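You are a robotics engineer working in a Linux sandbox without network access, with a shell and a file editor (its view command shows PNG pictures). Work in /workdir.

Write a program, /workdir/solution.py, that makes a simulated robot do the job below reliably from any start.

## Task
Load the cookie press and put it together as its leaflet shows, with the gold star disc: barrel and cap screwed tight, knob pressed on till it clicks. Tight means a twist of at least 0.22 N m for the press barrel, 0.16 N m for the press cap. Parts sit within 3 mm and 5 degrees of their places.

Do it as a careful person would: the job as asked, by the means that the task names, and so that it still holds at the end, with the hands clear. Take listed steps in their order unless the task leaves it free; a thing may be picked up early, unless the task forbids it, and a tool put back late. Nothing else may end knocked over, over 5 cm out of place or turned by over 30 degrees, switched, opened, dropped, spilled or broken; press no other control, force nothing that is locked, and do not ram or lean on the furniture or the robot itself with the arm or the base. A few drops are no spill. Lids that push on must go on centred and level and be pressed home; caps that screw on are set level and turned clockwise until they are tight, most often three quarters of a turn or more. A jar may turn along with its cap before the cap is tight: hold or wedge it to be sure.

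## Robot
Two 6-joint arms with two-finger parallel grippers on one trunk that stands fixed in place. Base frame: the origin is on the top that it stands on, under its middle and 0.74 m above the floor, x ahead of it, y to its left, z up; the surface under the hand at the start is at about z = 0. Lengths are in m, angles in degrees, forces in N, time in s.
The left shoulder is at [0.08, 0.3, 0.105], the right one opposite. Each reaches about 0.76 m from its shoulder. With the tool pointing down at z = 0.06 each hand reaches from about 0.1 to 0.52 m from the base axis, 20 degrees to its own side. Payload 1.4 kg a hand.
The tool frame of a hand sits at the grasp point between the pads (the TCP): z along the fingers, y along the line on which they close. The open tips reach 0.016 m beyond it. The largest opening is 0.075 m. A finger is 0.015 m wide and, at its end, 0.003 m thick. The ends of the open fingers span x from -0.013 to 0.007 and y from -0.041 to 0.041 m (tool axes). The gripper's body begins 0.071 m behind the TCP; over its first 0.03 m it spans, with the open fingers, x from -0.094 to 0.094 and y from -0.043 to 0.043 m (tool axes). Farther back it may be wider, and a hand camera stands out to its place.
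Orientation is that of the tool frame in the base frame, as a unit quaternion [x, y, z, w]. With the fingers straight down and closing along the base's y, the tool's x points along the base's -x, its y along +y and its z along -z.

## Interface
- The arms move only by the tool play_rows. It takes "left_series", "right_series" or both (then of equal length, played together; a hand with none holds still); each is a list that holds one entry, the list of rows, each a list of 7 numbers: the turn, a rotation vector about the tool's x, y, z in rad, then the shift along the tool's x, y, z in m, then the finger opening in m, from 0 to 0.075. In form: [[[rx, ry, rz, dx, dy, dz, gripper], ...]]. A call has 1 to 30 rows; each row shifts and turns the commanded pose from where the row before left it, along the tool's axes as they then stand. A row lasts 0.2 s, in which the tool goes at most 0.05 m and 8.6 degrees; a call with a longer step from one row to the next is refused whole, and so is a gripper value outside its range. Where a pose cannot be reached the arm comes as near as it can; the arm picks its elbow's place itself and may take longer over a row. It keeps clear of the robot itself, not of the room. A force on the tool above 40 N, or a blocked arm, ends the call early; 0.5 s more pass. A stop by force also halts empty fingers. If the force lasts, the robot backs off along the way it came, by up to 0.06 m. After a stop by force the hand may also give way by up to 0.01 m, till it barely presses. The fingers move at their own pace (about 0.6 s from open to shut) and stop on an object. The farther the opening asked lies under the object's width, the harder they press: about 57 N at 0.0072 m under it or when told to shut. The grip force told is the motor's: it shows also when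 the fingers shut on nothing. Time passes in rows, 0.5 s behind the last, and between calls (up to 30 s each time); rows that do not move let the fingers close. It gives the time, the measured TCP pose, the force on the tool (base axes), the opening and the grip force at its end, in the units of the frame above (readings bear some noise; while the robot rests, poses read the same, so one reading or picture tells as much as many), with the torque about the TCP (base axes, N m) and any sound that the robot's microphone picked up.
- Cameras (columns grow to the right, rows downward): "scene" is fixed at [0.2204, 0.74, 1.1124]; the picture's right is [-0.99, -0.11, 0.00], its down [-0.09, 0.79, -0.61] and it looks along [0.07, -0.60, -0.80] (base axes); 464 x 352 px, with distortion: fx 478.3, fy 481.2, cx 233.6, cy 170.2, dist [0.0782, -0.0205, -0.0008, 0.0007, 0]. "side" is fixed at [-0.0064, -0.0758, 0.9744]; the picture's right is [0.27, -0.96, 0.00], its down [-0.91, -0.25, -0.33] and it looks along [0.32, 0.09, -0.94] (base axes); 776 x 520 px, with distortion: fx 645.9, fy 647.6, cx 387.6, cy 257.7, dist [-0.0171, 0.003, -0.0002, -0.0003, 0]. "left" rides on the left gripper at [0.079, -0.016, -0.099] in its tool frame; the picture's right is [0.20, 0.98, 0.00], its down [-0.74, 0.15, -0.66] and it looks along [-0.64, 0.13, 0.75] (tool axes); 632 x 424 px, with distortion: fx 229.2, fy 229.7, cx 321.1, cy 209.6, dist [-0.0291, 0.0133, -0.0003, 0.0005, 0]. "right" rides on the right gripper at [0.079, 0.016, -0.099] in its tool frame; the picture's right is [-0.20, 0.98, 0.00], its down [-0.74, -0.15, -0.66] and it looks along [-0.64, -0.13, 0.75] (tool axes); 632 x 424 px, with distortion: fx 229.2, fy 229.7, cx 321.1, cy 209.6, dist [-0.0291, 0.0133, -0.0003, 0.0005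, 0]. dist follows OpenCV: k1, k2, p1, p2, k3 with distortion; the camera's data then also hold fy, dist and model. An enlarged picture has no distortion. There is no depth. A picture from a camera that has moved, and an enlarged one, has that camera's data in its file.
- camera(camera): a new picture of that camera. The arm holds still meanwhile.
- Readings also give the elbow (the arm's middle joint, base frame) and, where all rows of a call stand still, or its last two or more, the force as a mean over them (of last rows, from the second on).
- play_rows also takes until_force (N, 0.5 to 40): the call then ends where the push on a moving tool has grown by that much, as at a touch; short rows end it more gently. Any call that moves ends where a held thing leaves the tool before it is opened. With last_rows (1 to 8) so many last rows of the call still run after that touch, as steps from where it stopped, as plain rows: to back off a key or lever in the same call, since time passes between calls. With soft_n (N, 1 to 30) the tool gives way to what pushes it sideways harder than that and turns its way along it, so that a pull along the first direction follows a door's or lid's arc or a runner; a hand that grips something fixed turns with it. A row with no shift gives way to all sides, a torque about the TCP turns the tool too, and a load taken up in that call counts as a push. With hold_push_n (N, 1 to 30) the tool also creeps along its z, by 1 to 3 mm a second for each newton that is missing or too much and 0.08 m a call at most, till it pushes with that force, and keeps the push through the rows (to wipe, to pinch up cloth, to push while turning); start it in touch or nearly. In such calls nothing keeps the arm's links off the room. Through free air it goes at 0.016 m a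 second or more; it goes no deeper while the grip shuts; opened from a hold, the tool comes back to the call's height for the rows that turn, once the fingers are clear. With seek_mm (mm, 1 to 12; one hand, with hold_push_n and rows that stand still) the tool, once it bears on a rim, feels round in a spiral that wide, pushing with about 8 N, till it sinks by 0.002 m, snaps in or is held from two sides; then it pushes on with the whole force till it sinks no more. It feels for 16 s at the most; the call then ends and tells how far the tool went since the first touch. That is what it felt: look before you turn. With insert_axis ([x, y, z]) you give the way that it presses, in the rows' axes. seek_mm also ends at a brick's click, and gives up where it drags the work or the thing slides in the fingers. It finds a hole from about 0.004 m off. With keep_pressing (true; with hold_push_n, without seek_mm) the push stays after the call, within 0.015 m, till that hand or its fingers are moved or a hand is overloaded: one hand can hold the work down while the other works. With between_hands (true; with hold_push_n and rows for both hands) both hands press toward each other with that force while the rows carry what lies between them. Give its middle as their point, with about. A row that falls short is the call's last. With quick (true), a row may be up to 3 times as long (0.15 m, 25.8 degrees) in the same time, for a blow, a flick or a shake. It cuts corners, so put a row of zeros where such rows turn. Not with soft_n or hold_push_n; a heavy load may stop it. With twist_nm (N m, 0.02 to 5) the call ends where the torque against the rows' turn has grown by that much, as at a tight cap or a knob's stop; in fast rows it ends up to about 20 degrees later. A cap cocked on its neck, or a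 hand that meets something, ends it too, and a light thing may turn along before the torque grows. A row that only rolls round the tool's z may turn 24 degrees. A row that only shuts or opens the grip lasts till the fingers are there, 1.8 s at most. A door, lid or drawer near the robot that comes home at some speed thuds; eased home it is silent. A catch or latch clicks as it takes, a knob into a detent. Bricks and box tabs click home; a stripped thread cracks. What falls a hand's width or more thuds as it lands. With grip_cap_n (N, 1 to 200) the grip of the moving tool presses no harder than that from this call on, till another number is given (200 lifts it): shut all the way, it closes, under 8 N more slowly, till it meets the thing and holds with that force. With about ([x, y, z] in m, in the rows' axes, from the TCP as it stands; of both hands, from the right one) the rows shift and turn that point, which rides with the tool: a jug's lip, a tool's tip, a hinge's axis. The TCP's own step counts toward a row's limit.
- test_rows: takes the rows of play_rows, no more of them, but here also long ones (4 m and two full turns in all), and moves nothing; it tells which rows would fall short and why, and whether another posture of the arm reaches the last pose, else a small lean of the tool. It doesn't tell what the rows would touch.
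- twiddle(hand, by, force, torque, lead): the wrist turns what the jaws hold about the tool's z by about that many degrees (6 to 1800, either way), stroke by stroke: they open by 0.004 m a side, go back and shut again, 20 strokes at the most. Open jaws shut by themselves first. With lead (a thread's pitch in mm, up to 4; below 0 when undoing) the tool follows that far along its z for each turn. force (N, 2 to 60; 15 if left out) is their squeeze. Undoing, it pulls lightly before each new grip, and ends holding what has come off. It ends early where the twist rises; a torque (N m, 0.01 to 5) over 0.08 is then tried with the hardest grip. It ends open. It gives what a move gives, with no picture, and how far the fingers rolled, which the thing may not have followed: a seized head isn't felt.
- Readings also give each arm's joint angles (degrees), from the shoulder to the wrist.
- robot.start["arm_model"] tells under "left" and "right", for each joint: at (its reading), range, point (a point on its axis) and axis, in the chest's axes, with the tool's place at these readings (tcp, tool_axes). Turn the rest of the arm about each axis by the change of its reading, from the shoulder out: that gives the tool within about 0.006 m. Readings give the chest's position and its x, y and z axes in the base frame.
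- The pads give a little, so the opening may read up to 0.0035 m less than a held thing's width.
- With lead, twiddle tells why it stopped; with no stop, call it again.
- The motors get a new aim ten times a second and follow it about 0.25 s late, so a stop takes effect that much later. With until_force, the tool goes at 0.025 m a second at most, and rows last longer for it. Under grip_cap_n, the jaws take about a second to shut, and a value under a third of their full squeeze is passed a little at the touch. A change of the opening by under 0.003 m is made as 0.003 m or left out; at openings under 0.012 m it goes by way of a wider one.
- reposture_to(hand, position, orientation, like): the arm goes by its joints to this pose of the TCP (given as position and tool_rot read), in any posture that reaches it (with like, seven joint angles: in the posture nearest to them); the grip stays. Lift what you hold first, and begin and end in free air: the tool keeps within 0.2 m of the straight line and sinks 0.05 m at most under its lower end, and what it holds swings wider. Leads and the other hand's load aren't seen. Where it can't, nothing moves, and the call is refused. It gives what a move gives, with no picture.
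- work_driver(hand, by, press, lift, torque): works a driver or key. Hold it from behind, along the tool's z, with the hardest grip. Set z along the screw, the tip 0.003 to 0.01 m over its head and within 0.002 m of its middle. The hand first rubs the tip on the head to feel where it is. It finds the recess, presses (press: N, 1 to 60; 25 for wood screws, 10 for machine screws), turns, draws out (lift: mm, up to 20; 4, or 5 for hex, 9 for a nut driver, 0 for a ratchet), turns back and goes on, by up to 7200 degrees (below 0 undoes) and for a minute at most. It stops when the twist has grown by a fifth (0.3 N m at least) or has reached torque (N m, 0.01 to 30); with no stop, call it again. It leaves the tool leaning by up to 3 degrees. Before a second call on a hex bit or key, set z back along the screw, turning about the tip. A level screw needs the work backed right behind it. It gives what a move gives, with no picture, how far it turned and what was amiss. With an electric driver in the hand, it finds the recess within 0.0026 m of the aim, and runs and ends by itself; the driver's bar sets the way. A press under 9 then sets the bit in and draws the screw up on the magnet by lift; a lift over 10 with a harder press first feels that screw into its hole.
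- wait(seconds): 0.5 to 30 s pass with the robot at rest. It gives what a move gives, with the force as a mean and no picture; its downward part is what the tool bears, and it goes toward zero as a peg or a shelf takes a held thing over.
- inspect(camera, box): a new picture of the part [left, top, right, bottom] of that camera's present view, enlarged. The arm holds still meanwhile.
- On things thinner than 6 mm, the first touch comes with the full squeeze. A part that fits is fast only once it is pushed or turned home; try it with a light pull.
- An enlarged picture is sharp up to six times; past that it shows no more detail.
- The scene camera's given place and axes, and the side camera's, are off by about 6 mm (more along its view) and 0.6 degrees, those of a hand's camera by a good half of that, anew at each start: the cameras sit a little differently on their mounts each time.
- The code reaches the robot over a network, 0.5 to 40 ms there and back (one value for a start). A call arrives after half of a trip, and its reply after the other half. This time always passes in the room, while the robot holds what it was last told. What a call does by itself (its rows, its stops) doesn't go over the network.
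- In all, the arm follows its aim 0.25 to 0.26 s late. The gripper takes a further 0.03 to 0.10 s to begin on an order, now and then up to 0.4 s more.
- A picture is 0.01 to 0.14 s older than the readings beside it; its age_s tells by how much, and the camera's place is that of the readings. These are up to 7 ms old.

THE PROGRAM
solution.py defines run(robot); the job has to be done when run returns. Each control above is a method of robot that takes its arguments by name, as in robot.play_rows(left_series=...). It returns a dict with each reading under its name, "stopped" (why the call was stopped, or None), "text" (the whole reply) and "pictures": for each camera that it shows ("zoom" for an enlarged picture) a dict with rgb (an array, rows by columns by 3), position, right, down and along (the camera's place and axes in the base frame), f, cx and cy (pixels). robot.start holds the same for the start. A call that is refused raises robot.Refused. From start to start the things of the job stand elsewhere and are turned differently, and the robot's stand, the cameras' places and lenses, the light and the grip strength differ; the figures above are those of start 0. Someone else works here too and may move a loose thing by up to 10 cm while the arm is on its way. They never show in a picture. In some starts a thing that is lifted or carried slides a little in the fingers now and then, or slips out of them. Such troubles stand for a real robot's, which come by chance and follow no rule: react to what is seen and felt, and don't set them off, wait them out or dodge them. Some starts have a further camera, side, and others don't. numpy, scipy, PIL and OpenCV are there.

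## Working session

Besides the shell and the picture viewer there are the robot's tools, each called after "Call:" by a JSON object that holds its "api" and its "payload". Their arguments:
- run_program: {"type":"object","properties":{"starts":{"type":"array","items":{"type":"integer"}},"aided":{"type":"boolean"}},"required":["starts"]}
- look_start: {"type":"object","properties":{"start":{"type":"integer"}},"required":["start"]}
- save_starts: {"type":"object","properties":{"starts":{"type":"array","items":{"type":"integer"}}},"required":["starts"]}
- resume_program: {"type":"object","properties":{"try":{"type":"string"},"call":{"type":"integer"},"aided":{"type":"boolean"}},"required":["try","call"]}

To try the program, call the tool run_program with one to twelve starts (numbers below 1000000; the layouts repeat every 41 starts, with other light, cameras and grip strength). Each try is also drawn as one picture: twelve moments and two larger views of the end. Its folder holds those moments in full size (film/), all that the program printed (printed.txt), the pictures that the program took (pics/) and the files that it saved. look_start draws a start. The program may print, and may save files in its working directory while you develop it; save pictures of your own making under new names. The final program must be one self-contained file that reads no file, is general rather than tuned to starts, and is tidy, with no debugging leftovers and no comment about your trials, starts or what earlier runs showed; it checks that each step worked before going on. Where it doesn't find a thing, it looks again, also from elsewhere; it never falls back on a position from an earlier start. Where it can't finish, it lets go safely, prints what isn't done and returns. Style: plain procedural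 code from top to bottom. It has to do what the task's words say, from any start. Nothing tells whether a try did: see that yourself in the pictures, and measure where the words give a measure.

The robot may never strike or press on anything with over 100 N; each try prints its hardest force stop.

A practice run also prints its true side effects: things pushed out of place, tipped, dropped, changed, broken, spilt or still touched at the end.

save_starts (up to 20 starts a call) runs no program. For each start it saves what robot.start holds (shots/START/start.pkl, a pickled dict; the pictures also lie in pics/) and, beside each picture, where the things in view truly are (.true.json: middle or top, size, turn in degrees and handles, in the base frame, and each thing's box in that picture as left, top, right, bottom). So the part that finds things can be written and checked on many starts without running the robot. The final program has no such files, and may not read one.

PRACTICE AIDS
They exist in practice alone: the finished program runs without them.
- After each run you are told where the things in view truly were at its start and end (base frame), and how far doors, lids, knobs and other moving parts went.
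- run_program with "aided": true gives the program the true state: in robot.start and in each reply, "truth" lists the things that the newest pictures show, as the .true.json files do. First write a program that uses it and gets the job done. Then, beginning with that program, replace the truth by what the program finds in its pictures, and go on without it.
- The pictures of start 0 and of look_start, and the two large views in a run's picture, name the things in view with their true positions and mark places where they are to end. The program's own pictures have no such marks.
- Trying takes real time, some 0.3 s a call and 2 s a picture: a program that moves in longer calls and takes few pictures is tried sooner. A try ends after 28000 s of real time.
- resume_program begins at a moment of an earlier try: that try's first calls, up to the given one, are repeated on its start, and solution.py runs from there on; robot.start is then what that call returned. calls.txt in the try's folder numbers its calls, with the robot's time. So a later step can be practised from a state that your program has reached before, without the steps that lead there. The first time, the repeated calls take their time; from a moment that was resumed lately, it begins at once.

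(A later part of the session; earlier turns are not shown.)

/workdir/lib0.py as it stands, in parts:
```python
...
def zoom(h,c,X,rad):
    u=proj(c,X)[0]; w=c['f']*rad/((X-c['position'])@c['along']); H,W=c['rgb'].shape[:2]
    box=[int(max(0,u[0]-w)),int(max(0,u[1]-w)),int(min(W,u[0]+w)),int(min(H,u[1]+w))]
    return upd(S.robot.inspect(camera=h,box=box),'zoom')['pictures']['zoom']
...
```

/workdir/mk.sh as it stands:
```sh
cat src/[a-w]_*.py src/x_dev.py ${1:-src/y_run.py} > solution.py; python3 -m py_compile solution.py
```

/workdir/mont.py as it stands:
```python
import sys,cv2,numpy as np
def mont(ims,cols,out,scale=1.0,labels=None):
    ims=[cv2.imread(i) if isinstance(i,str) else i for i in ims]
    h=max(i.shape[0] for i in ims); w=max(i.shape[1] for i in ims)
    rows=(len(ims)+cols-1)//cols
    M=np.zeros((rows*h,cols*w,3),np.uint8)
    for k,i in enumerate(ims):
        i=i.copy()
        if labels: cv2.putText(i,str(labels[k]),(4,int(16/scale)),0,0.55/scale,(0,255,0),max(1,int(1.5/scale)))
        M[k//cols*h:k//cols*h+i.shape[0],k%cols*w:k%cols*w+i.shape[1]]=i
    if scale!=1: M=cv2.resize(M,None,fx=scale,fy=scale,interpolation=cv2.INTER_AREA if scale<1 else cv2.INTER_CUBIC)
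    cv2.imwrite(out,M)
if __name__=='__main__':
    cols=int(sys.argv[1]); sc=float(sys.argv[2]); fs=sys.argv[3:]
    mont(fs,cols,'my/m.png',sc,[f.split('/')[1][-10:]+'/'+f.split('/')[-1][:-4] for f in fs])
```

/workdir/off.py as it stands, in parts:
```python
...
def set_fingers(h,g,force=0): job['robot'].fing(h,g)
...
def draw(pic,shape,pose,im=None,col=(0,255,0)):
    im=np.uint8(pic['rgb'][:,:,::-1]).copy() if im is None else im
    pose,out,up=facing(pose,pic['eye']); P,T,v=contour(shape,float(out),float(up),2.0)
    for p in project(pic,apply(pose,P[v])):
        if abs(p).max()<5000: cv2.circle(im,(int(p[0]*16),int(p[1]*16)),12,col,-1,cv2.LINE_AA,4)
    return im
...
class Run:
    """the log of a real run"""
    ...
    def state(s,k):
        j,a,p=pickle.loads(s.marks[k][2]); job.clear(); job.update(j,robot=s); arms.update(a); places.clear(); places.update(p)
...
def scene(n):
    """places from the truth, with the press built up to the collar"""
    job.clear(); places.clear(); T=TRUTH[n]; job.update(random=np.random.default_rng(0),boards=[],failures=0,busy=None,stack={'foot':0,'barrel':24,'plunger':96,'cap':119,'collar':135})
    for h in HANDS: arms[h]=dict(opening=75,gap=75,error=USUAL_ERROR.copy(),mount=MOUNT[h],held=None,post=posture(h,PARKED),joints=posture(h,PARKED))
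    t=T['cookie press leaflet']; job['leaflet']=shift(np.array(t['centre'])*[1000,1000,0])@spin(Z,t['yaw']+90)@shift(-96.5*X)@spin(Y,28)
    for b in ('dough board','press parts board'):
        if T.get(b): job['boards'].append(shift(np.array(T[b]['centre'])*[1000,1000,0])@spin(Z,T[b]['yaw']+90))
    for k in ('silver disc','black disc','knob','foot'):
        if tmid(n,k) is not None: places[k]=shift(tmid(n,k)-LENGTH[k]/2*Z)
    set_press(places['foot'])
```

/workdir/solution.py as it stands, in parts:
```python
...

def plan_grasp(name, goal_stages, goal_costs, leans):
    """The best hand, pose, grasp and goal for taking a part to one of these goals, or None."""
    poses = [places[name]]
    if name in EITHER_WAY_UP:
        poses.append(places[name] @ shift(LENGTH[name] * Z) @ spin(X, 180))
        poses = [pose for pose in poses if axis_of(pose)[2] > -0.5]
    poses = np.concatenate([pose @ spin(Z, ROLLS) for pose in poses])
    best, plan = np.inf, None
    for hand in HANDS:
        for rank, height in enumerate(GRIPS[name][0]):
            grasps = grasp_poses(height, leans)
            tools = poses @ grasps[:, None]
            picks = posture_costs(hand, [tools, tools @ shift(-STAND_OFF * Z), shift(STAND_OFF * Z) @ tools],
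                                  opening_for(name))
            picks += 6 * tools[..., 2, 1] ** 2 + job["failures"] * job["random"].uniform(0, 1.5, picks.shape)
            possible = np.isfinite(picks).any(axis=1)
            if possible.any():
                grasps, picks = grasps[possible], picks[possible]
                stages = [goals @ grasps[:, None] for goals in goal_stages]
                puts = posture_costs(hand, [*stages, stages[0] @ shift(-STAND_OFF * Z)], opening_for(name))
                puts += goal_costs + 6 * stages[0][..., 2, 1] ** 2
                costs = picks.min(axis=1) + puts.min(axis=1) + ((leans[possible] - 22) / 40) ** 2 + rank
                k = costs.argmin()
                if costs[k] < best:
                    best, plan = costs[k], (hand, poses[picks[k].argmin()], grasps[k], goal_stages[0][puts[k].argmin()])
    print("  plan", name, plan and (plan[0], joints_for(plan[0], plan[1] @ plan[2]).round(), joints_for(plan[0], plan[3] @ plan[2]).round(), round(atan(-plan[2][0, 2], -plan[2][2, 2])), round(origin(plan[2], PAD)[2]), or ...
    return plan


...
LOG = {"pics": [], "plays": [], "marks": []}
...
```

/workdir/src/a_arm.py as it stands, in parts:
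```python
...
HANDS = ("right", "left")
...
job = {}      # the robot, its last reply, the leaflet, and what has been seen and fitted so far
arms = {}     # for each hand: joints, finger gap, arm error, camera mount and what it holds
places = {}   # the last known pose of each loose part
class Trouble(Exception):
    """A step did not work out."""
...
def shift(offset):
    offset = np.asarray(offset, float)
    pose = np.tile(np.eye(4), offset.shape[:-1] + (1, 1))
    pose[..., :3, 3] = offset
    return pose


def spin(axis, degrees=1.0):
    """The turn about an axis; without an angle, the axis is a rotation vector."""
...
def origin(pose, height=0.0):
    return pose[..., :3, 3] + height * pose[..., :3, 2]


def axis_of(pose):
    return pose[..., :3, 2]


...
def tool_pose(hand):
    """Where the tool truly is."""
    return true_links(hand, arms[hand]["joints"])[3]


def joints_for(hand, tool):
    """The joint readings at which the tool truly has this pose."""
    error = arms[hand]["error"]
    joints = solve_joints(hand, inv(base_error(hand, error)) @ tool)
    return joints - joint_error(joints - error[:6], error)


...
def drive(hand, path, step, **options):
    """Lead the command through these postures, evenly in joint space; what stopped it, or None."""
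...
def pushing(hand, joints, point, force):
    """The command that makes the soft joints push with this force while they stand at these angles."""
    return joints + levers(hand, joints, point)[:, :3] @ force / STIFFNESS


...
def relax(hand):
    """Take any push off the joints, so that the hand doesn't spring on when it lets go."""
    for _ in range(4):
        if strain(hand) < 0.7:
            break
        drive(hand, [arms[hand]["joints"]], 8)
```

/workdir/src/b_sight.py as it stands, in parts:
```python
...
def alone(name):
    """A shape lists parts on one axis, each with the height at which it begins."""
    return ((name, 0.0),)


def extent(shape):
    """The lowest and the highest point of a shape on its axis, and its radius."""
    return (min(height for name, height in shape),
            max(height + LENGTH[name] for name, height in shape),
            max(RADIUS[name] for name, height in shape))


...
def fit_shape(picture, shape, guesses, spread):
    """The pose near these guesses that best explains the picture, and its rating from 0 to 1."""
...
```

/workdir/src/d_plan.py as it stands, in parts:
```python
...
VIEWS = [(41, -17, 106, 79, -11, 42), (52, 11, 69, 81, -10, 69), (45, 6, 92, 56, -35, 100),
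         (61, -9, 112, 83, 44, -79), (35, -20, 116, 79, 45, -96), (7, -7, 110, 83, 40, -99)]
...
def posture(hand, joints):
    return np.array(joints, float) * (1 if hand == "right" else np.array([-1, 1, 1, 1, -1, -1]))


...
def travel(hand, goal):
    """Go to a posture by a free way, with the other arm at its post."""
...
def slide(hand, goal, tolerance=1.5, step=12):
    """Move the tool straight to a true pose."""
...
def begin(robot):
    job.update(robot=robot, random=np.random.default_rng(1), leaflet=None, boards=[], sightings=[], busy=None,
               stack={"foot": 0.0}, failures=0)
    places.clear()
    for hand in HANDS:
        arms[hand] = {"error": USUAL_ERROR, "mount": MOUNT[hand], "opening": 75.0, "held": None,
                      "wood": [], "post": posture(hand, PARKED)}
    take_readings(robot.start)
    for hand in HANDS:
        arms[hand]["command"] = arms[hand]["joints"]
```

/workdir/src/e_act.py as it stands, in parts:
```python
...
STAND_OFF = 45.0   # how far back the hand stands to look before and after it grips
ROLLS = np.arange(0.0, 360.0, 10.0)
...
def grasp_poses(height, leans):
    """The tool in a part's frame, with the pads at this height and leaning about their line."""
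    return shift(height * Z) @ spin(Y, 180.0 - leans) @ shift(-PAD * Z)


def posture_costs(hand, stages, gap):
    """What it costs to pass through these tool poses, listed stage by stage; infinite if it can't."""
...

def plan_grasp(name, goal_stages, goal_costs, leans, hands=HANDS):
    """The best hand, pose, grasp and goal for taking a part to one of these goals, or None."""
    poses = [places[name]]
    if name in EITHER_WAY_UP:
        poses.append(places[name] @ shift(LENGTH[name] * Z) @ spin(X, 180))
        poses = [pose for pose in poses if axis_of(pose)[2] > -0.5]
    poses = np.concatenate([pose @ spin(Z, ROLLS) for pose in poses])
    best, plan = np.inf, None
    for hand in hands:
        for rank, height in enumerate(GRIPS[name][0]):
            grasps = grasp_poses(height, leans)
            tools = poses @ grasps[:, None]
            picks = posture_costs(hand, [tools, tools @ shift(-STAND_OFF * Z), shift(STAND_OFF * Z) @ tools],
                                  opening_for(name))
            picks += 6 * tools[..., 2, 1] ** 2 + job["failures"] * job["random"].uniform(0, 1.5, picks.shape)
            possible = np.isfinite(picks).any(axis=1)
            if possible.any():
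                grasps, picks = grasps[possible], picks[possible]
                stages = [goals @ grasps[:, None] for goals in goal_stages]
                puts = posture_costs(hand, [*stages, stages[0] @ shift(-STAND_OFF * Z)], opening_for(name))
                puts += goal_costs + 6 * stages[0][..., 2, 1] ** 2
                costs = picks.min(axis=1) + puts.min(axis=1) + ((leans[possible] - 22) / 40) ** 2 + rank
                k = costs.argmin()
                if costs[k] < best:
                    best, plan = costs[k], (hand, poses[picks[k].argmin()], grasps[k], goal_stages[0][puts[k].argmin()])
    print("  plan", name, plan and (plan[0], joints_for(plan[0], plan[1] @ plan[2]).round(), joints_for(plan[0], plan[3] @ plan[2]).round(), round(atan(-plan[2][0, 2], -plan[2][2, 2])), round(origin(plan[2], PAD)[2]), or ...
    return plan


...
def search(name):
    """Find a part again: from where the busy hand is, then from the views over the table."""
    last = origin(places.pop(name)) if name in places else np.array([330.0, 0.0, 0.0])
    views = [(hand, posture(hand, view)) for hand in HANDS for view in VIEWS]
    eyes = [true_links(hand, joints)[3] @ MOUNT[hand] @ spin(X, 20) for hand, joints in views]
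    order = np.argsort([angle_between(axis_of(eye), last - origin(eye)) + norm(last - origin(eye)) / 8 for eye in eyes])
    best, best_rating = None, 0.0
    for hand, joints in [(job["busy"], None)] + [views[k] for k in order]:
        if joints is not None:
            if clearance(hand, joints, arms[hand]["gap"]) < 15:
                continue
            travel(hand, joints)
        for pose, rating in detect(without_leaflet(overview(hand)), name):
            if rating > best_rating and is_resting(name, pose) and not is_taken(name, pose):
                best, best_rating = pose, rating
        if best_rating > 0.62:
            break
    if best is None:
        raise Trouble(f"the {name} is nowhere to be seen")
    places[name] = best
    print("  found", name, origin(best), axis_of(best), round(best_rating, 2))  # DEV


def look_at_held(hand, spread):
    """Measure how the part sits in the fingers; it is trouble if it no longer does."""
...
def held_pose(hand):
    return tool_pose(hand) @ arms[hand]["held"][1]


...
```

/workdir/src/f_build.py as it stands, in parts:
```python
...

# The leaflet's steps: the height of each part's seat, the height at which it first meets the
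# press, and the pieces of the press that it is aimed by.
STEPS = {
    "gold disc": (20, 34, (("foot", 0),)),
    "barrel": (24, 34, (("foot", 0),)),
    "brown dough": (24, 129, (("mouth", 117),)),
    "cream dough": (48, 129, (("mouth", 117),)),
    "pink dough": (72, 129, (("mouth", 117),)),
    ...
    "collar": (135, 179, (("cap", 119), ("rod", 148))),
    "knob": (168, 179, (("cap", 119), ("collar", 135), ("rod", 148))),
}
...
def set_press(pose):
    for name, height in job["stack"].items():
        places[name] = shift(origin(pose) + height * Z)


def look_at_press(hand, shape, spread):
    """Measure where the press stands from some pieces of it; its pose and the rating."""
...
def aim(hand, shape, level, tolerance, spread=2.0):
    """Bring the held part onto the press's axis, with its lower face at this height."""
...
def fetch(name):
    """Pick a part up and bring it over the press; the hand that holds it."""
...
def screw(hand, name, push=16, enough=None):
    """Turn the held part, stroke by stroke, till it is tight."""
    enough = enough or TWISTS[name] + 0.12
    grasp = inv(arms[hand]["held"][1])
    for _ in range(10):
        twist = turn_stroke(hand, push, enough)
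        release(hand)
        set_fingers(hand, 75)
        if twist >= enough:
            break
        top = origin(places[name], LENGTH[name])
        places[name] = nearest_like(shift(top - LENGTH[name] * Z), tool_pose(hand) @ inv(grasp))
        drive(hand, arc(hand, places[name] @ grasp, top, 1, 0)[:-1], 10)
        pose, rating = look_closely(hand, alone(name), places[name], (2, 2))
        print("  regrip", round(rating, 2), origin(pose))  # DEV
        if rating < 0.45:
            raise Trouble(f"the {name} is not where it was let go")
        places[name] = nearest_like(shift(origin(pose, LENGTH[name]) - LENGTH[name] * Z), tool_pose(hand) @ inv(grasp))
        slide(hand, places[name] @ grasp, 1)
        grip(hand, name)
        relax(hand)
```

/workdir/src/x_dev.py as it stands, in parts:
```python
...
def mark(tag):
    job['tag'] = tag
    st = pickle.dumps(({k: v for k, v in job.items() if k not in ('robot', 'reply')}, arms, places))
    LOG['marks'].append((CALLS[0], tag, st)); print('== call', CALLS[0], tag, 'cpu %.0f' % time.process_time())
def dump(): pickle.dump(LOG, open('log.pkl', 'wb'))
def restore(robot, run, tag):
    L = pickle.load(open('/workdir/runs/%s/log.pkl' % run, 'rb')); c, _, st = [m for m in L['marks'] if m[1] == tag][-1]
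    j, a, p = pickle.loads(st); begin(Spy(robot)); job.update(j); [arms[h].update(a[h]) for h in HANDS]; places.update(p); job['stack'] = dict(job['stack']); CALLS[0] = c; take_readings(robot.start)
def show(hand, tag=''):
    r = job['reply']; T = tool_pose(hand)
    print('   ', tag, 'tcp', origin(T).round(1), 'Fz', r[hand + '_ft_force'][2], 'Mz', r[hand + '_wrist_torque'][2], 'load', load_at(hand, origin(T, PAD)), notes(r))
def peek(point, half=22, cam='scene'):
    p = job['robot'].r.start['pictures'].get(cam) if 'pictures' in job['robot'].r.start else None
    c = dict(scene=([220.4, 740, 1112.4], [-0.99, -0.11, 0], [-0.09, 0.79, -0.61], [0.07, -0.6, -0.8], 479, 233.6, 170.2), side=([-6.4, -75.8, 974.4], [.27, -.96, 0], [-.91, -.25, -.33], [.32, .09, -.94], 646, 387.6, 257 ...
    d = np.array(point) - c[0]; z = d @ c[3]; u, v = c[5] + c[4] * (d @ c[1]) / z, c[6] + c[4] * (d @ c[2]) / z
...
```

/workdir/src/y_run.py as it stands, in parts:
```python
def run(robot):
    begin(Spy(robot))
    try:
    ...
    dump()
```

```bash
cd /workdir && python3 - <<'EOF'
s=open('src/e_act.py').read()
s=s.replace('def plan_grasp(name, goal_stages, goal_costs, leans, hands=HANDS):','def plan_grasp(name, goal_stages, goal_costs, leans):').replace('for hand in hands:','for hand in job["free"]:')
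s=s.replace('views = [(hand, posture(hand, view)) for hand in HANDS for view in VIEWS]','views = [(hand, posture(hand, view)) for hand in job["free"] for view in VIEWS]')
open('src/e_act.py','w').write(s)
s=open('src/d_plan.py').read()
s=s.replace('failures=0)','failures=0, free=HANDS)')
open('src/d_plan.py','w').write(s)
s=open('src/f_build.py').read()
s=s.replace('''"knob": (168, 179, (("cap", 119), ("collar", 135), ("rod", 148))),''','''"knob": (168 + LIFT, 179 + LIFT, (("rod", 148 + LIFT),)),''').replace('STEPS = {','STEPS = {',1)
s=s.replace('''# The leaflet's steps''','''LIFT = 19.0  # the plunger is held this far off the dough while the knob is pressed on
# The leaflet's steps''')
open('src/f_build.py','w').write(s)
EOF
sed -i 's/job.update(random=np.random.default_rng(0),boards/job.update(free=HANDS,random=np.random.default_rng(0),boards/' off.py
cat > src/g_knob.py <<'EOF'


# ---------------------------------------------------------------- the knob

TOP_OF_PRESS = (("cap", 119), ("collar", 135), ("rod", 148))
PINCH_HEIGHT, PIN_HEIGHT = 158.5, 178.0


def best_approach(hand, height, leans, rises):
    """The easiest pose, in the frame of the press, to take hold of its axis at this height."""
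    grasps = (spin(Z, ROLLS) @ grasp_poses(height, np.array(leans))[:, None]).reshape(-1, 4, 4)
    tools = shift(origin(places["foot"])) @ grasps
    stages = [shift(rise * Z) @ tools @ shift(-back * Z) for rise in rises for back in (0, STAND_OFF)]
    costs = posture_costs(hand, stages, 36)
    if not np.isfinite(costs.min()):
        raise Trouble(f"the {hand} hand can't get at the plunger's rod")
    return grasps[costs.argmin()]


def close_in(hand, grasp, shape, distances):
    """Bring the open fingers to a pose in the frame of the press, looking at it on the way."""
    for distance in distances:
        press, rating = look_at_press(hand, shape, 3)
        print("  close in", hand, round(rating, 2), origin(press), np.degrees(axis_of(press)[:2]))  # DEV
        if rating < 0.4:
            raise Trouble("the press is not where it was")
        top = extent(shape)[1]
        set_press(shift(origin(press, top) - top * Z))
        slide(hand, places["foot"] @ grasp @ shift(-distance * Z), 1.0, 6)


def hold_plunger_up(pinch):
    """The right hand lifts the plunger by its pin, and the left pinches the rod above the collar."""
    pin = best_approach("right", PIN_HEIGHT, (24, 31, 38, 45, 52), (0, LIFT))
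    arms["left"]["post"] = joints_for("left", places["foot"] @ pinch @ shift(-STAND_OFF * Z))
    travel("left", arms["left"]["post"])
    set_fingers("left", 36)
    travel("right", joints_for("right", places["foot"] @ pin @ shift(-STAND_OFF * Z)))
    set_fingers("right", 30)
    close_in("right", pin, TOP_OF_PRESS, (20, 0))
    set_fingers("right", 0, 30)
    if not 4 < arms["right"]["gap"] < 12:
        raise Trouble("the plunger's pin is not in the fingers")
    slide("right", shift(LIFT * Z) @ tool_pose("right"), 1.0, 5)
    close_in("left", pinch, (("cap", 119),), (25, 0))
    set_fingers("left", 0)
    if not 7 < arms["left"]["gap"] < 13:
        raise Trouble("the plunger's rod is not in the fingers")
    relax("left")
    arms["left"]["post"], job["free"] = arms["left"]["joints"], ("right",)
    job["stack"]["plunger"] = STEPS["plunger"][0] + LIFT
    relax("right")
    set_fingers("right", 30)
    slide("right", tool_pose("right") @ shift(-STAND_OFF * Z), 4)
    set_press(places["foot"])
EOF
cat > e7.py <<'EOF'
def run(robot):
    restore(robot,'028_start0','collar')
    try:
        pinch=best_approach('left',PINCH_HEIGHT,(82,90),(0,)); arms['left']['post']=joints_for('left',places['foot']@pinch); print(arms['left']['post'])
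        hold_plunger_up(pinch); mark('held up'); peek([351,17,170],30)
        name='knob'; seat,mouth,shape=STEPS[name]
        hand=fetch(name)
        p,r=look_at_press(hand,(("cap",119),("collar",135)),3); print('cap',origin(p,149),r)
        aim(hand,shape,mouth+12,1.5,4); g=aim(hand,shape,mouth+3,0.6); mark('knob over')
        for k in range(1,8):
            drive(hand,[joints_for(hand,shift(-2.5*k*Z)@g)],3); show(hand,k)
        mark('knob on')
    except Exception: print(traceback.format_exc())
    dump()
EOF
sh mk.sh e7.py
```

```text
(no output)
```

Call:
{"api": "resume_program", "payload": {"try": "028_start0", "call": 931}}

```text
start 0: the program ran to its end; ended at 965 s after 99 calls; force stops 0; side effects: press plunger is still touched; press collar is still touched; press knob is still touched; picture: runs/031_start0/film.png
truly, at the start (base frame, m): cookie press foot middle [0.348, -0.004, 0.017], turned -41.0 degrees; gold star disc middle [0.355, 0.18, 0.02], turned -90.0 degrees; brown dough round middle [0.489, 0.265, 0.019], turned -69.0 degrees; cream dough round middle [0.387, 0.241, 0.022], turned -175.0 degrees; pink dough round middle [0.454, -0.054, 0.012], turned -29.0 degrees; press plunger middle [0.492, -0.292, 0.042], turned 124.0 degrees; orange stop collar middle [0.313, -0.225, 0.017], turned -96.0 degrees; press barrel middle [0.426, -0.222, 0.036], turned 176.0 degrees; press cap middle [0.341, -0.157, 0.018], turned 19.0 degrees; plunger knob middle [0.241, -0.082, 0.015], turned 135.0 degrees; dough board middle [0.355, 0.22, 0.009], turned -90.0 degrees; black cross disc middle [0.437, 0.18, 0.02], turned -90.0 degrees; press parts board middle [0.349, -0.182, 0.005], turned -90.0 degrees; silver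 sun disc middle [0.273, 0.18, 0.02], turned -90.0 degrees; cookie press leaflet middle [0.608, -0.014, 0.133], turned -92.0 degrees
truly, at the end (base frame, m): cookie press foot middle [0.351, 0.017, 0.017], turned -134.0 degrees; brown dough round middle [0.352, 0.017, 0.036], turned -141.0 degrees; cream dough round middle [0.35, 0.017, 0.06], turned 132.0 degrees; pink dough round middle [0.351, 0.017, 0.084], turned -35.0 degrees; press plunger middle [0.351, 0.017, 0.153], turned 140.0 degrees; orange stop collar middle [0.351, 0.017, 0.142], turned -88.0 degrees; press barrel middle [0.351, 0.017, 0.076], turned -90.0 degrees; press cap middle [0.351, 0.017, 0.127], turned -149.0 degrees; plunger knob middle [0.352, 0.017, 0.2], turned 158.0 degrees; silver sun disc middle [0.273, 0.18, 0.02], turned -90.0 degrees; black cross disc middle [0.437, 0.18, 0.02], turned -90.0 degrees; dough board middle [0.355, 0.22, 0.009], turned -90.0 degrees; press parts board middle [0.349, -0.182, 0.005], turned -90.0 degrees; cookie press leaflet middle [0.608, -0.014, 0.133], turned -92.0 degrees
[-38.96 -17.72 149.76 -36.32  13.82  -2.3 ]
  close in right 0.64 [350.19  15.68   0.99] [0.13 0.28]
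  close in right 0.66 [351.01  14.61   1.11] [0.09 0.34]
  close in left 0.61 [353.27  13.9    1.1 ] [-0.1  -0.14]
  close in left 0.57 [352.65  13.87   1.02] [-0.05 -0.07]
== call 975 held up cpu 3
  plan knob ('right', array([ 38., -16., 150.,   9., -27., -33.]), array([ 36.,  21.,  66.,  70., -41., -59.]), -45, 20, array([353.,  14., 188.])) 7.0
  see knob 0.62 [-0.06  1.54  0.77] 0.9
  see knob 0.57 [ 0.41 -0.45  0.17] 0.8
cap [350.06  13.53 152.22] 0.6688456491384173
  aim 210.0 0.69 [ -3.2    4.8  -12.15] 0.54 press [350.05  17.05  -0.6 ] [0.02 0.09]
  aim 210.0 0.62 [0.36 0.06 0.97] 0.44 press [350.13  16.76   0.13] [0.  0.3]
  aim 201.0 0.64 [ 0.38  0.44 -8.37] 0.62 press [350.16  16.84  -0.06] [-0.05  0.15]
  aim 201.0 0.69 [ 0.34 -0.68 -0.21] 0.24 press [350.75  16.03   0.24] [0.11 0.39]
  aim 201.0 0.67 [ 0.66 -0.02 -0.43] 0.1 press [351.15  15.59   0.11] [0.15 0.38]
  aim 201.0 0.69 [-0.28 -0.14 -0.23] 0.05 press [351.5   15.41  -0.1 ] [0.12 0.27]
== call 1023 knob over cpu 8
    1 tcp [351.8  10.1 223.4] Fz 4.4 Mz 0.01 load [ 0.15  0.61 -0.39  0.06 -0.05 -0.1 ] 
    2 tcp [352.6   9.2 219.2] Fz 1.2 Mz 0.01 load [-0.07  0.7  -0.02  0.03 -0.07 -0.14] 
    3 tcp [352.6   9.3 216.1] Fz 1.5 Mz 0.0 load [-0.08  0.58  0.15  0.02 -0.07 -0.14] 
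    4 tcp [353.    9.5 213.6] Fz 1.5 Mz 0.01 load [-0.14  0.56  0.16  0.02 -0.08 -0.14] 
    5 tcp [352.3   9.5 213.4] Fz 1.8 Mz -0.04 load [ 0.01  0.73 -0.42  0.04 -0.03 -0.12] 
    6 tcp [352.3   9.5 212.7] Fz 2.1 Mz 0.0 load [ 0.02  0.95 -0.91  0.04 -0.02 -0.12] 
    7 tcp [352.5   9.6 212.4] Fz 3.5 Mz 0.01 load [ 0.02  1.3  -1.59  0.04 -0.05 -0.16] 
== call 1030 knob on cpu 8
```

```bash
cd /workdir && cat > e7.py <<'EOF'
def run(robot):
    restore(robot,'031_start0','knob on'); hand='right'
    try:
        q=arms[hand]['joints'].copy(); c=origin(held_pose(hand))
        for F in range(3,43,3):
            drive(hand,[pushing(hand,q,c,-F*Z)],3); show(hand,F); print('      left',origin(tool_pose('left')),job['reply']['left_grasp_force'],job['reply']['right_grasp_force'])
        relax(hand); show(hand,'relaxed'); mark('knob pressed')
        print(origin(look_at_held(hand,(2,3))))
    except Exception: print(traceback.format_exc())
    dump()
EOF
sh mk.sh e7.py; ls runs/031_start0; python3 -c "
import cv2,glob,numpy as np
F=sorted(glob.glob('runs/031_start0/pics/*zoom.png'),key=lambda f:int(f.split('/')[-1].split('_')[0]))
ims=[cv2.imread(f) for f in glob.glob('runs/031_start0/peek*.png')+[F[-20],F[-19],F[-6],F[-2],F[-1]]]
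ims=[cv2.resize(i,(int(i.shape[1]*300/i.shape[0]),300)) for i in ims]; cv2.imwrite('my/m.png',np.hstack(ims))"
```

```text
calls.txt
film
film.png
log.pkl
peek0976.png
pics
printed.txt
solution.py
```

Call:
{"api": "resume_program", "payload": {"try": "031_start0", "call": 1030}}

```text
start 0: the program ran to its end; ended at 992 s after 17 calls; force stops 0; side effects: press plunger is still touched; press knob is still touched; picture: runs/032_start0/film.png
truly, at the start (base frame, m): cookie press foot middle [0.348, -0.004, 0.017], turned -41.0 degrees; gold star disc middle [0.355, 0.18, 0.02], turned -90.0 degrees; brown dough round middle [0.489, 0.265, 0.019], turned -69.0 degrees; cream dough round middle [0.387, 0.241, 0.022], turned -175.0 degrees; pink dough round middle [0.454, -0.054, 0.012], turned -29.0 degrees; press plunger middle [0.492, -0.292, 0.042], turned 124.0 degrees; orange stop collar middle [0.313, -0.225, 0.017], turned -96.0 degrees; press barrel middle [0.426, -0.222, 0.036], turned 176.0 degrees; press cap middle [0.341, -0.157, 0.018], turned 19.0 degrees; plunger knob middle [0.241, -0.082, 0.015], turned 135.0 degrees; dough board middle [0.355, 0.22, 0.009], turned -90.0 degrees; black cross disc middle [0.437, 0.18, 0.02], turned -90.0 degrees; press parts board middle [0.349, -0.182, 0.005], turned -90.0 degrees; silver sun disc middle [0.273, 0.18, 0.02], turned -90.0 degrees; cookie press leaflet middle [0.608, -0.014, 0.133], turned -92.0 degrees
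truly, at the end (base frame, m): cookie press foot middle [0.351, 0.017, 0.017], turned -134.0 degrees; brown dough round middle [0.352, 0.017, 0.036], turned -141.0 degrees; cream dough round middle [0.35, 0.017, 0.06], turned 132.0 degrees; pink dough round middle [0.351, 0.017, 0.084], turned -35.0 degrees; press plunger middle [0.351, 0.017, 0.153], turned 140.0 degrees; orange stop collar middle [0.351, 0.016, 0.142], turned -88.0 degrees; press barrel middle [0.351, 0.017, 0.076], turned -90.0 degrees; press cap middle [0.351, 0.017, 0.127], turned -149.0 degrees; plunger knob middle [0.352, 0.017, 0.199], turned 159.0 degrees; silver sun disc middle [0.273, 0.18, 0.02], turned -90.0 degrees; black cross disc middle [0.437, 0.18, 0.02], turned -90.0 degrees; dough board middle [0.355, 0.22, 0.009], turned -90.0 degrees; press parts board middle [0.349, -0.182, 0.005], turned -90.0 degrees; cookie press leaflet middle [0.608, -0.014, 0.133], turned -92.0 degrees
    3 tcp [352.5   8.4 211.8] Fz -0.3 Mz 0.01 load [-0.1   0.41 -3.01 -0.03 -0.04 -0.08] 
      left [347.67  20.56 158.62] 57.3 45.4
    6 tcp [352.    8.7 211.1] Fz 5.3 Mz 0.03 load [-0.06  0.44 -5.85 -0.01 -0.04 -0.14] 
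      left [347.63  20.45 158.57] 57.2 45.4
    9 tcp [352.4   7.7 209.9] Fz 5.5 Mz -0.03 load [-0.22  0.48 -8.59 -0.03 -0.03 -0.13] 
      left [347.67  20.56 158.57] 57.4 45.5
    12 tcp [352.1   7.7 209.2] Fz 11.2 Mz -0.01 load [ -0.22   0.35 -11.4   -0.03  -0.04  -0.13] 
      left [347.54  20.67 158.13] 56.8 45.2
    15 tcp [352.6   6.3 208.4] Fz 10.3 Mz 0.01 load [ -0.41   0.71 -14.44  -0.04  -0.07  -0.17] 
      left [347.54  20.67 158.13] 56.9 46.0
    18 tcp [352.    6.2 208. ] Fz 14.7 Mz -0.05 load [ -0.39   0.57 -17.31  -0.05  -0.05  -0.15] 
      left [347.55  20.66 158.13] 56.9 45.3
    21 tcp [351.    7.5 206.3] Fz 16.6 Mz 0.06 load [ -0.29  -0.15 -19.68  -0.03  -0.03  -0.1 ] heard: snap
      left [347.54  20.67 158.13] 57.0 45.3
    24 tcp [351.6   5.9 204.3] Fz 18.9 Mz -0.08 load [ -0.65  -0.   -22.36  -0.07  -0.06  -0.15] 
      left [347.5   20.65 158.13] 56.9 45.5
    27 tcp [352.2   6.  200.5] Fz 20.8 Mz 0.0 load [ -1.03  -0.68 -24.28  -0.09  -0.09  -0.15] 
      left [347.52  20.64 158.08] 56.5 45.5
    30 tcp [350.7   7.1 199. ] Fz 22.1 Mz 0.12 load [ -0.84  -1.38 -26.76  -0.03  -0.04  -0.1 ] 
      left [347.55  20.62 157.75] 57.2 45.9
    33 tcp [351.8   6.  198.9] Fz 27.4 Mz 0.01 load [ -1.16  -1.14 -29.87  -0.07  -0.06  -0.12] 
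      left [347.55  20.62 157.75] 57.2 45.2
    36 tcp [351.9   5.8 198.1] Fz 30.0 Mz -0.04 load [ -1.3   -1.32 -32.66  -0.08  -0.06  -0.13] 
      left [347.54  20.63 157.75] 56.9 45.2
    39 tcp [351.2   6.4 197.8] Fz 34.8 Mz 0.0 load [ -1.28  -1.59 -35.58  -0.04  -0.04  -0.13] 
      left [347.5   20.57 157.75] 57.0 45.8
    42 tcp [350.8   6.5 196.7] Fz 34.7 Mz 0.0 load [ -1.44  -1.89 -38.35  -0.03  -0.04  -0.13] 
      left [347.47  20.54 157.75] 56.8 45.6
    relaxed tcp [353.3   8.5 211.1] Fz 0.0 Mz -0.08 load [-0.05  0.4  -0.21  0.01 -0.04 -0.14] 
== call 1046 knob pressed cpu 1
[352.08  14.04 187.18]
```

View /workdir/my/m.png

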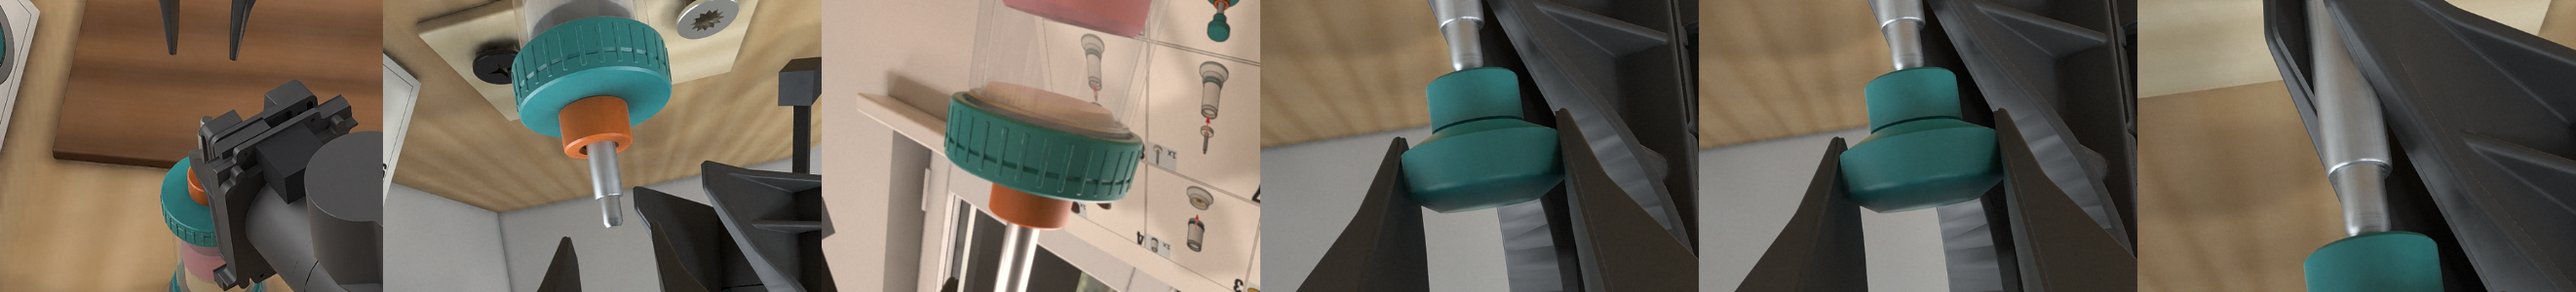

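```bash
cd /workdir
cat > e7.py <<'EOF'
def run(robot):
    restore(robot,'031_start0','knob over'); hand='right'; name='knob'; seat,mouth,shape=STEPS[name]
    try:
        for d in ((1.2,0),(0,1.2),(-1.2,0),(0,-1.2),(2,0),(0,2),(-2,0),(0,-2),(3,0),(0,3),(-3,0),(0,-3)):
            held=look_at_held(hand,(1,1.5)); p,r=look_at_press(hand,shape,2); e=origin(p,mouth)+2*Z-origin(held)+[*d,0]
            slide(hand,shift(e)@tool_pose(hand),0.7)
            held=look_at_held(hand,(1,1.5)); p,r=look_at_press(hand,shape,2); e=origin(held)-origin(p,mouth); g=tool_pose(hand)
            drive(hand,joints_for(hand,shift(-np.linspace(0,16,9)[1:,None]*Z)@g),3)
            print(d,e,origin(tool_pose(hand))-origin(g))
            drive(hand,[joints_for(hand,shift(2*Z)@g)],5)
    except Exception: print(traceback.format_exc())
    dump()
EOF
sh mk.sh e7.py
```

```text
(no output)
```

Call:
{"api": "resume_program", "payload": {"try": "031_start0", "call": 1023}}

```text
start 0: the program ran to its end; ended at 1067 s after 140 calls; force stops 0; side effects: press plunger is still touched; press collar is still touched; press knob is still touched; picture: runs/033_start0/film.png
truly, at the start (base frame, m): cookie press foot middle [0.348, -0.004, 0.017], turned -41.0 degrees; gold star disc middle [0.355, 0.18, 0.02], turned -90.0 degrees; brown dough round middle [0.489, 0.265, 0.019], turned -69.0 degrees; cream dough round middle [0.387, 0.241, 0.022], turned -175.0 degrees; pink dough round middle [0.454, -0.054, 0.012], turned -29.0 degrees; press plunger middle [0.492, -0.292, 0.042], turned 124.0 degrees; orange stop collar middle [0.313, -0.225, 0.017], turned -96.0 degrees; press barrel middle [0.426, -0.222, 0.036], turned 176.0 degrees; press cap middle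 [0.341, -0.157, 0.018], turned 19.0 degrees; plunger knob middle [0.241, -0.082, 0.015], turned 135.0 degrees; dough board middle [0.355, 0.22, 0.009], turned -90.0 degrees; black cross disc middle [0.437, 0.18, 0.02], turned -90.0 degrees; press parts board middle [0.349, -0.182, 0.005], turned -90.0 degrees; silver sun disc middle [0.273, 0.18, 0.02], turned -90.0 degrees; cookie press leaflet middle [0.608, -0.014, 0.133], turned -92.0 degrees
truly, at the end (base frame, m): cookie press foot middle [0.351, 0.017, 0.017], turned -134.0 degrees; brown dough round middle [0.352, 0.017, 0.036], turned -141.0 degrees; cream dough round middle [0.35, 0.017, 0.06], turned 132.0 degrees; pink dough round middle [0.351, 0.017, 0.084], turned -35.0 degrees; press plunger middle [0.351, 0.017, 0.153], turned 141.0 degrees; orange stop collar middle [0.352, 0.017, 0.142], turned -88.0 degrees; press barrel middle [0.351, 0.017, 0.076], turned -90.0 degrees; press cap middle [0.351, 0.017, 0.127], turned -149.0 degrees; plunger knob middle [0.35, 0.014, 0.212], turned 159.0 degrees; silver sun disc middle [0.273, 0.18, 0.02], turned -90.0 degrees; black cross disc middle [0.437, 0.18, 0.02], turned -90.0 degrees; dough board middle [0.355, 0.22, 0.009], turned -90.0 degrees; press parts board middle [0.349, -0.182, 0.005], turned -90.0 degrees; cookie press leaflet middle [0.608, -0.014, 0.133], turned -92.0 degrees
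(1.2, 0) [ 1.32 -1.82  2.04] [ -0.42  -0.59 -10.9 ]
(0, 1.2) [ 1.22 -1.19  2.09] [ -0.43  -1.18 -10.11]
(-1.2, 0) [-0.41 -1.2   3.42] [  0.44  -0.61 -11.99]
(0, -1.2) [-0.31  0.08  2.77] [  0.1   -0.4  -11.45]
(2, 0) [1.92 0.98 1.79] [-1.16  0.15 -1.73]
(0, 2) [0.46 1.72 1.36] [-1.07 -0.1  -0.89]
(-2, 0) [-2.62 -0.19  1.45] [-0.91  0.62 -1.46]
(0, -2) [ 0.37 -3.23  2.24] [ -1.12   1.27 -10.69]
(3, 0) [2.08 0.46 1.74] [-1.3   0.45 -1.24]
(0, 3) [1.83 4.3  1.84] [-0.66 -0.16 -1.37]
(-3, 0) [-3.72  0.93  3.56] [-0.18  0.52 -3.16]
(0, -3) [-1.04 -3.43  1.48] [ 0.37  2.15 -9.9 ]
```

```bash
cd /workdir && cat > e7.py <<'EOF'
def run(robot):
    restore(robot,'027_start0','cap on'); hand='left'
    try:
        screw(hand,'cap',push=30,enough=0.62)
        print([(c,r.get('heard')) for c,k,kw,r in LOG['plays'] if r.get('heard')])
    except Exception: print(traceback.format_exc())
    dump()
EOF
sed -i 's/for _ in range(10):\n        twist/XX/' src/f_build.py; sh mk.sh e7.py; sed -i 's/    for _ in range(10):/    for _ in range(7):/' solution.py
```

```text
(no output)
```

Call:
{"api": "resume_program", "payload": {"try": "027_start0", "call": 779}}

```text
start 0: the program ran to its end; ended at 890 s after 129 calls; force stops 0; side effects: none; picture: runs/034_start0/film.png
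truly, at the start (base frame, m): cookie press foot middle [0.348, -0.004, 0.017], turned -41.0 degrees; gold star disc middle [0.355, 0.18, 0.02], turned -90.0 degrees; brown dough round middle [0.489, 0.265, 0.019], turned -69.0 degrees; cream dough round middle [0.387, 0.241, 0.022], turned -175.0 degrees; pink dough round middle [0.454, -0.054, 0.012], turned -29.0 degrees; press plunger middle [0.492, -0.292, 0.042], turned 124.0 degrees; orange stop collar middle [0.313, -0.225, 0.017], turned -96.0 degrees; press barrel middle [0.426, -0.222, 0.036], turned 176.0 degrees; press cap middle [0.341, -0.157, 0.018], turned 19.0 degrees; plunger knob middle [0.241, -0.082, 0.015], turned 135.0 degrees; dough board middle [0.355, 0.22, 0.009], turned -90.0 degrees; black cross disc middle [0.437, 0.18, 0.02], turned -90.0 degrees; press parts board middle [0.349, -0.182, 0.005], turned -90.0 degrees; silver sun disc middle [0.273, 0.18, 0.02], turned -90.0 degrees; cookie press leaflet middle [0.608, -0.014, 0.133], turned -92.0 degrees
truly, at the end (base frame, m): cookie press foot middle [0.348, 0.043, 0.017], turned 139.0 degrees; cream dough round middle [0.348, 0.043, 0.06], turned 47.0 degrees; pink dough round middle [0.348, 0.043, 0.084], turned -119.0 degrees; press plunger middle [0.348, 0.042, 0.137], turned 57.0 degrees; press barrel middle [0.348, 0.043, 0.076], turned -179.0 degrees; press cap middle [0.348, 0.043, 0.127], turned 122.0 degrees; plunger knob middle [0.241, -0.082, 0.015], turned 135.0 degrees; silver sun disc middle [0.273, 0.18, 0.02], turned -90.0 degrees; black cross disc middle [0.437, 0.18, 0.02], turned -90.0 degrees; dough board middle [0.355, 0.22, 0.009], turned -90.0 degrees; press parts board middle [0.349, -0.182, 0.005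], turned -90.0 degrees; cookie press leaflet middle [0.608, -0.014, 0.133], turned -92.0 degrees; yellow t-shirt middle [0.147, -0.794, 0.026], its own corners (two of the hem, then the upper outer ends) [[0.033, -0.815, 0.002], [0.114, -0.815, 0.001], [0.165, -0.737, 0.004], [0.151, -0.799, 0.027]], the middle of its top edge [0.058, -0.759, 0.004], 23% lying open
  stroke 21 [ 0.04  0.03  0.03  0.03  0.01 -0.01] [351.94  14.17 132.67]
  regrip 0.74 [350.16   8.16 125.32]
  stroke 26 [ 0.03  0.07  0.03  0.05  0.07 -0.04 -0.04] [351.72  12.57 134.73]
  regrip 0.74 [349.54   7.45 123.48]
  stroke 26 [ 0.07  0.01  0.04  0.06  0.06  0.07 -0.03] [351.74  13.7  130.13]
  regrip 0.74 [348.79   7.17 122.31]
  stroke 25 [ 0.04  0.04  0.09  0.04  0.02  0.06 -0.01] [351.27  14.64 128.66]
  regrip 0.73 [349.49   7.89 120.57]
  stroke 26 [0.   0.06 0.13 0.46 0.56 0.45 0.47] [356.72  29.54 127.22]
  regrip 0.71 [356.72  26.34 119.84]
  stroke 26 [0.39 0.52 0.7  0.63] [345.29  46.08 123.85]
[]
```

```bash
cd /workdir && cat > t21.py <<'EOF'
from off import *
P=Run('031_start0'); k=[i for i,m in enumerate(P.marks) if m[1]=='knob over'][0]; P.state(k)
R=Run('033_start0'); job['robot']=R
ims=[]
for i in (2,3):
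    pic=R.pic(i)
    if i%2==0: sh=alone('knob'); g=held_pose('right')
    else: sh=(("rod",167),); g=places['foot']
    p,r=fit_shape(pic,sh,g,(2,2)); print(r,origin(p)); ims.append(cv2.resize(draw(pic,sh,p),None,fx=1.6,fy=1.6))
h=max(i.shape[0] for i in ims); cv2.imwrite('my/m.png',np.hstack([np.pad(i,((0,h-i.shape[0]),(0,0),(0,0))) for i in ims]))
EOF
python3 t21.py; sed -n 1,60p shape2.py
```

```text
0.7134951274907853 [352.86  14.53 199.15]
0.5277442889740331 [351.83  10.26  -0.97]
from shape1 import *
from scipy.optimize import least_squares
# parametrised profiles: (function, initial, edges to skip)
M={
'dough':(lambda c,d,h:[(0,0),(19.5-c,0),(19.5,d),(19.5,h-d),(19.5-c,h),(0,h)],[1.5,1.5,24],()),
'disc':(lambda h,c:[(0,0),(23,0),(23,h-c),(23-c,h),(0,h)],[4,0.3],()),
'collar':(lambda h,c,a,b,d:[(a,0),(13-c,0),(13,c),(13,h-c),(13-c,h),(a,h),(b,h-d),(b,d)],[14,.6,7.2,5.7,1.5],()),
'cap':(lambda h,R,c,a,b,d,e:[(24,0),(R,0),(R,h-c),(27,h),(a,h),(b,h-d),(b,h-e),(24,h-e)],[16,28,.8,7.2,5.7,1.5,4],()),
'knob':(lambda a,b,r,z1,z2,z3,d:[(a,0),(r,0),(r,z1),(19,z2),(19,z3),(15,28),(8,29.5),(0,30),(0,12),(b,12),(b,d)],[4.3,3.2,10,12,16.5,25,1.1],(5,6,9)),
'plunger':(lambda c,h,r,z,p,H,d:[(0,0),(20-c,0),(20,c),(20,h-c),(20-c,h),(r,h),(r,z-d),(r-d,z),(p,z),(p,H-.8),(p-.8,H),(0,H)],[1,10,5,72,3,83,.8],()),
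'foot':(lambda r0,z0,z1,z2,R,a,b,d,zl,rh,rn:[(36,0),(r0,0),(r0,z0),(41,z0),(41,z1),(rn,z2),(R,34),(a,34),(b,34-d),(b,zl),(rh,zl),(rh,zl-2)],[40,2,5,20,28.5,25.5,24,1.5,20,17.5,28.5],(0,2,5,11)),
'barrel':(lambda ri,r0,z1,z2,R,r1,z3,r2:[(ri,0),(r0,0),(r0,z1),(R,z1),(R,z2),(r1,z2),(r1,z3),(r2,z3),(r2,105),(ri,105)],[21,23.2,10,19,26.5,23,93,23.4],(6,)),
}
if __name__=='__main__':
  ims=[]
  for k in sys.argv[1:]:
    fn,x,skip=M[k]; x=np.array(x,float)
    cams=[(load(f),*guess(k,s,n)) for f,s,n in SETS[k]]
    for rep in range(2):
        F=[globalfit(c,fn(*x),c0,a0,skip) for c,c0,a0 in cams]
        for sig in (5,4,3,3,2,2,1.5,1.5):
            F=[fit(c[0],fn(*x),f[0],f[1],(sig,),skip) for c,f in zip(cams,F)]
            top=max(f[2] for f in F); G=[i for i,f in enumerate(F) if f[2]>.7*top]
            def res(y):
                pr=fn(*y[:len(x)]); o=[(y[:len(x)]-x)*3]
                for j,i in enumerate(G):
                    c,a,_,(S,u,U,n,w)=F[i]; d=y[len(x)+5*j:][:5]; v=np.cross(a,u); R=Rot.from_rotvec(np.radians(d[3]*u+d[4]*v))
                    P,_=points(pr,S,c+d[:3]*1e-3,R.apply(a),R.apply(u)); o.append(((project(cams[i][0],P)-U)*n).sum(1)*np.sqrt(w))
                return np.concatenate(o)
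            y=least_squares(res,np.r_[x,np.zeros(5*len(G))],max_nfev=4,diff_step=None).x; x=y[:len(x)]
            for j,i in enumerate(G):
                c,a,s,r=F[i]; d=y[len(x)+5*j:][:5]; u=r[1]; F[i]=(c+d[:3]*1e-3,Rot.from_rotvec(np.radians(d[3]*u+d[4]*np.cross(a,u))).apply(a),s,r)
        print(k,x.round(2),[round(float(f[2]),2) for f in F])
    for (c,c0,a0),f in zip(cams,F): print('    ',((f[0]-c0)*1000).round(1),np.degrees(np.cross(a0,f[1])).round(1))
    ims+=[draw(c[0],fn(*x),f[0],f[1],skip=skip)[::-1,::-1].copy() for c,f in zip(cams,F)]
  mont(ims,3,'my/m.png',0.8)
```

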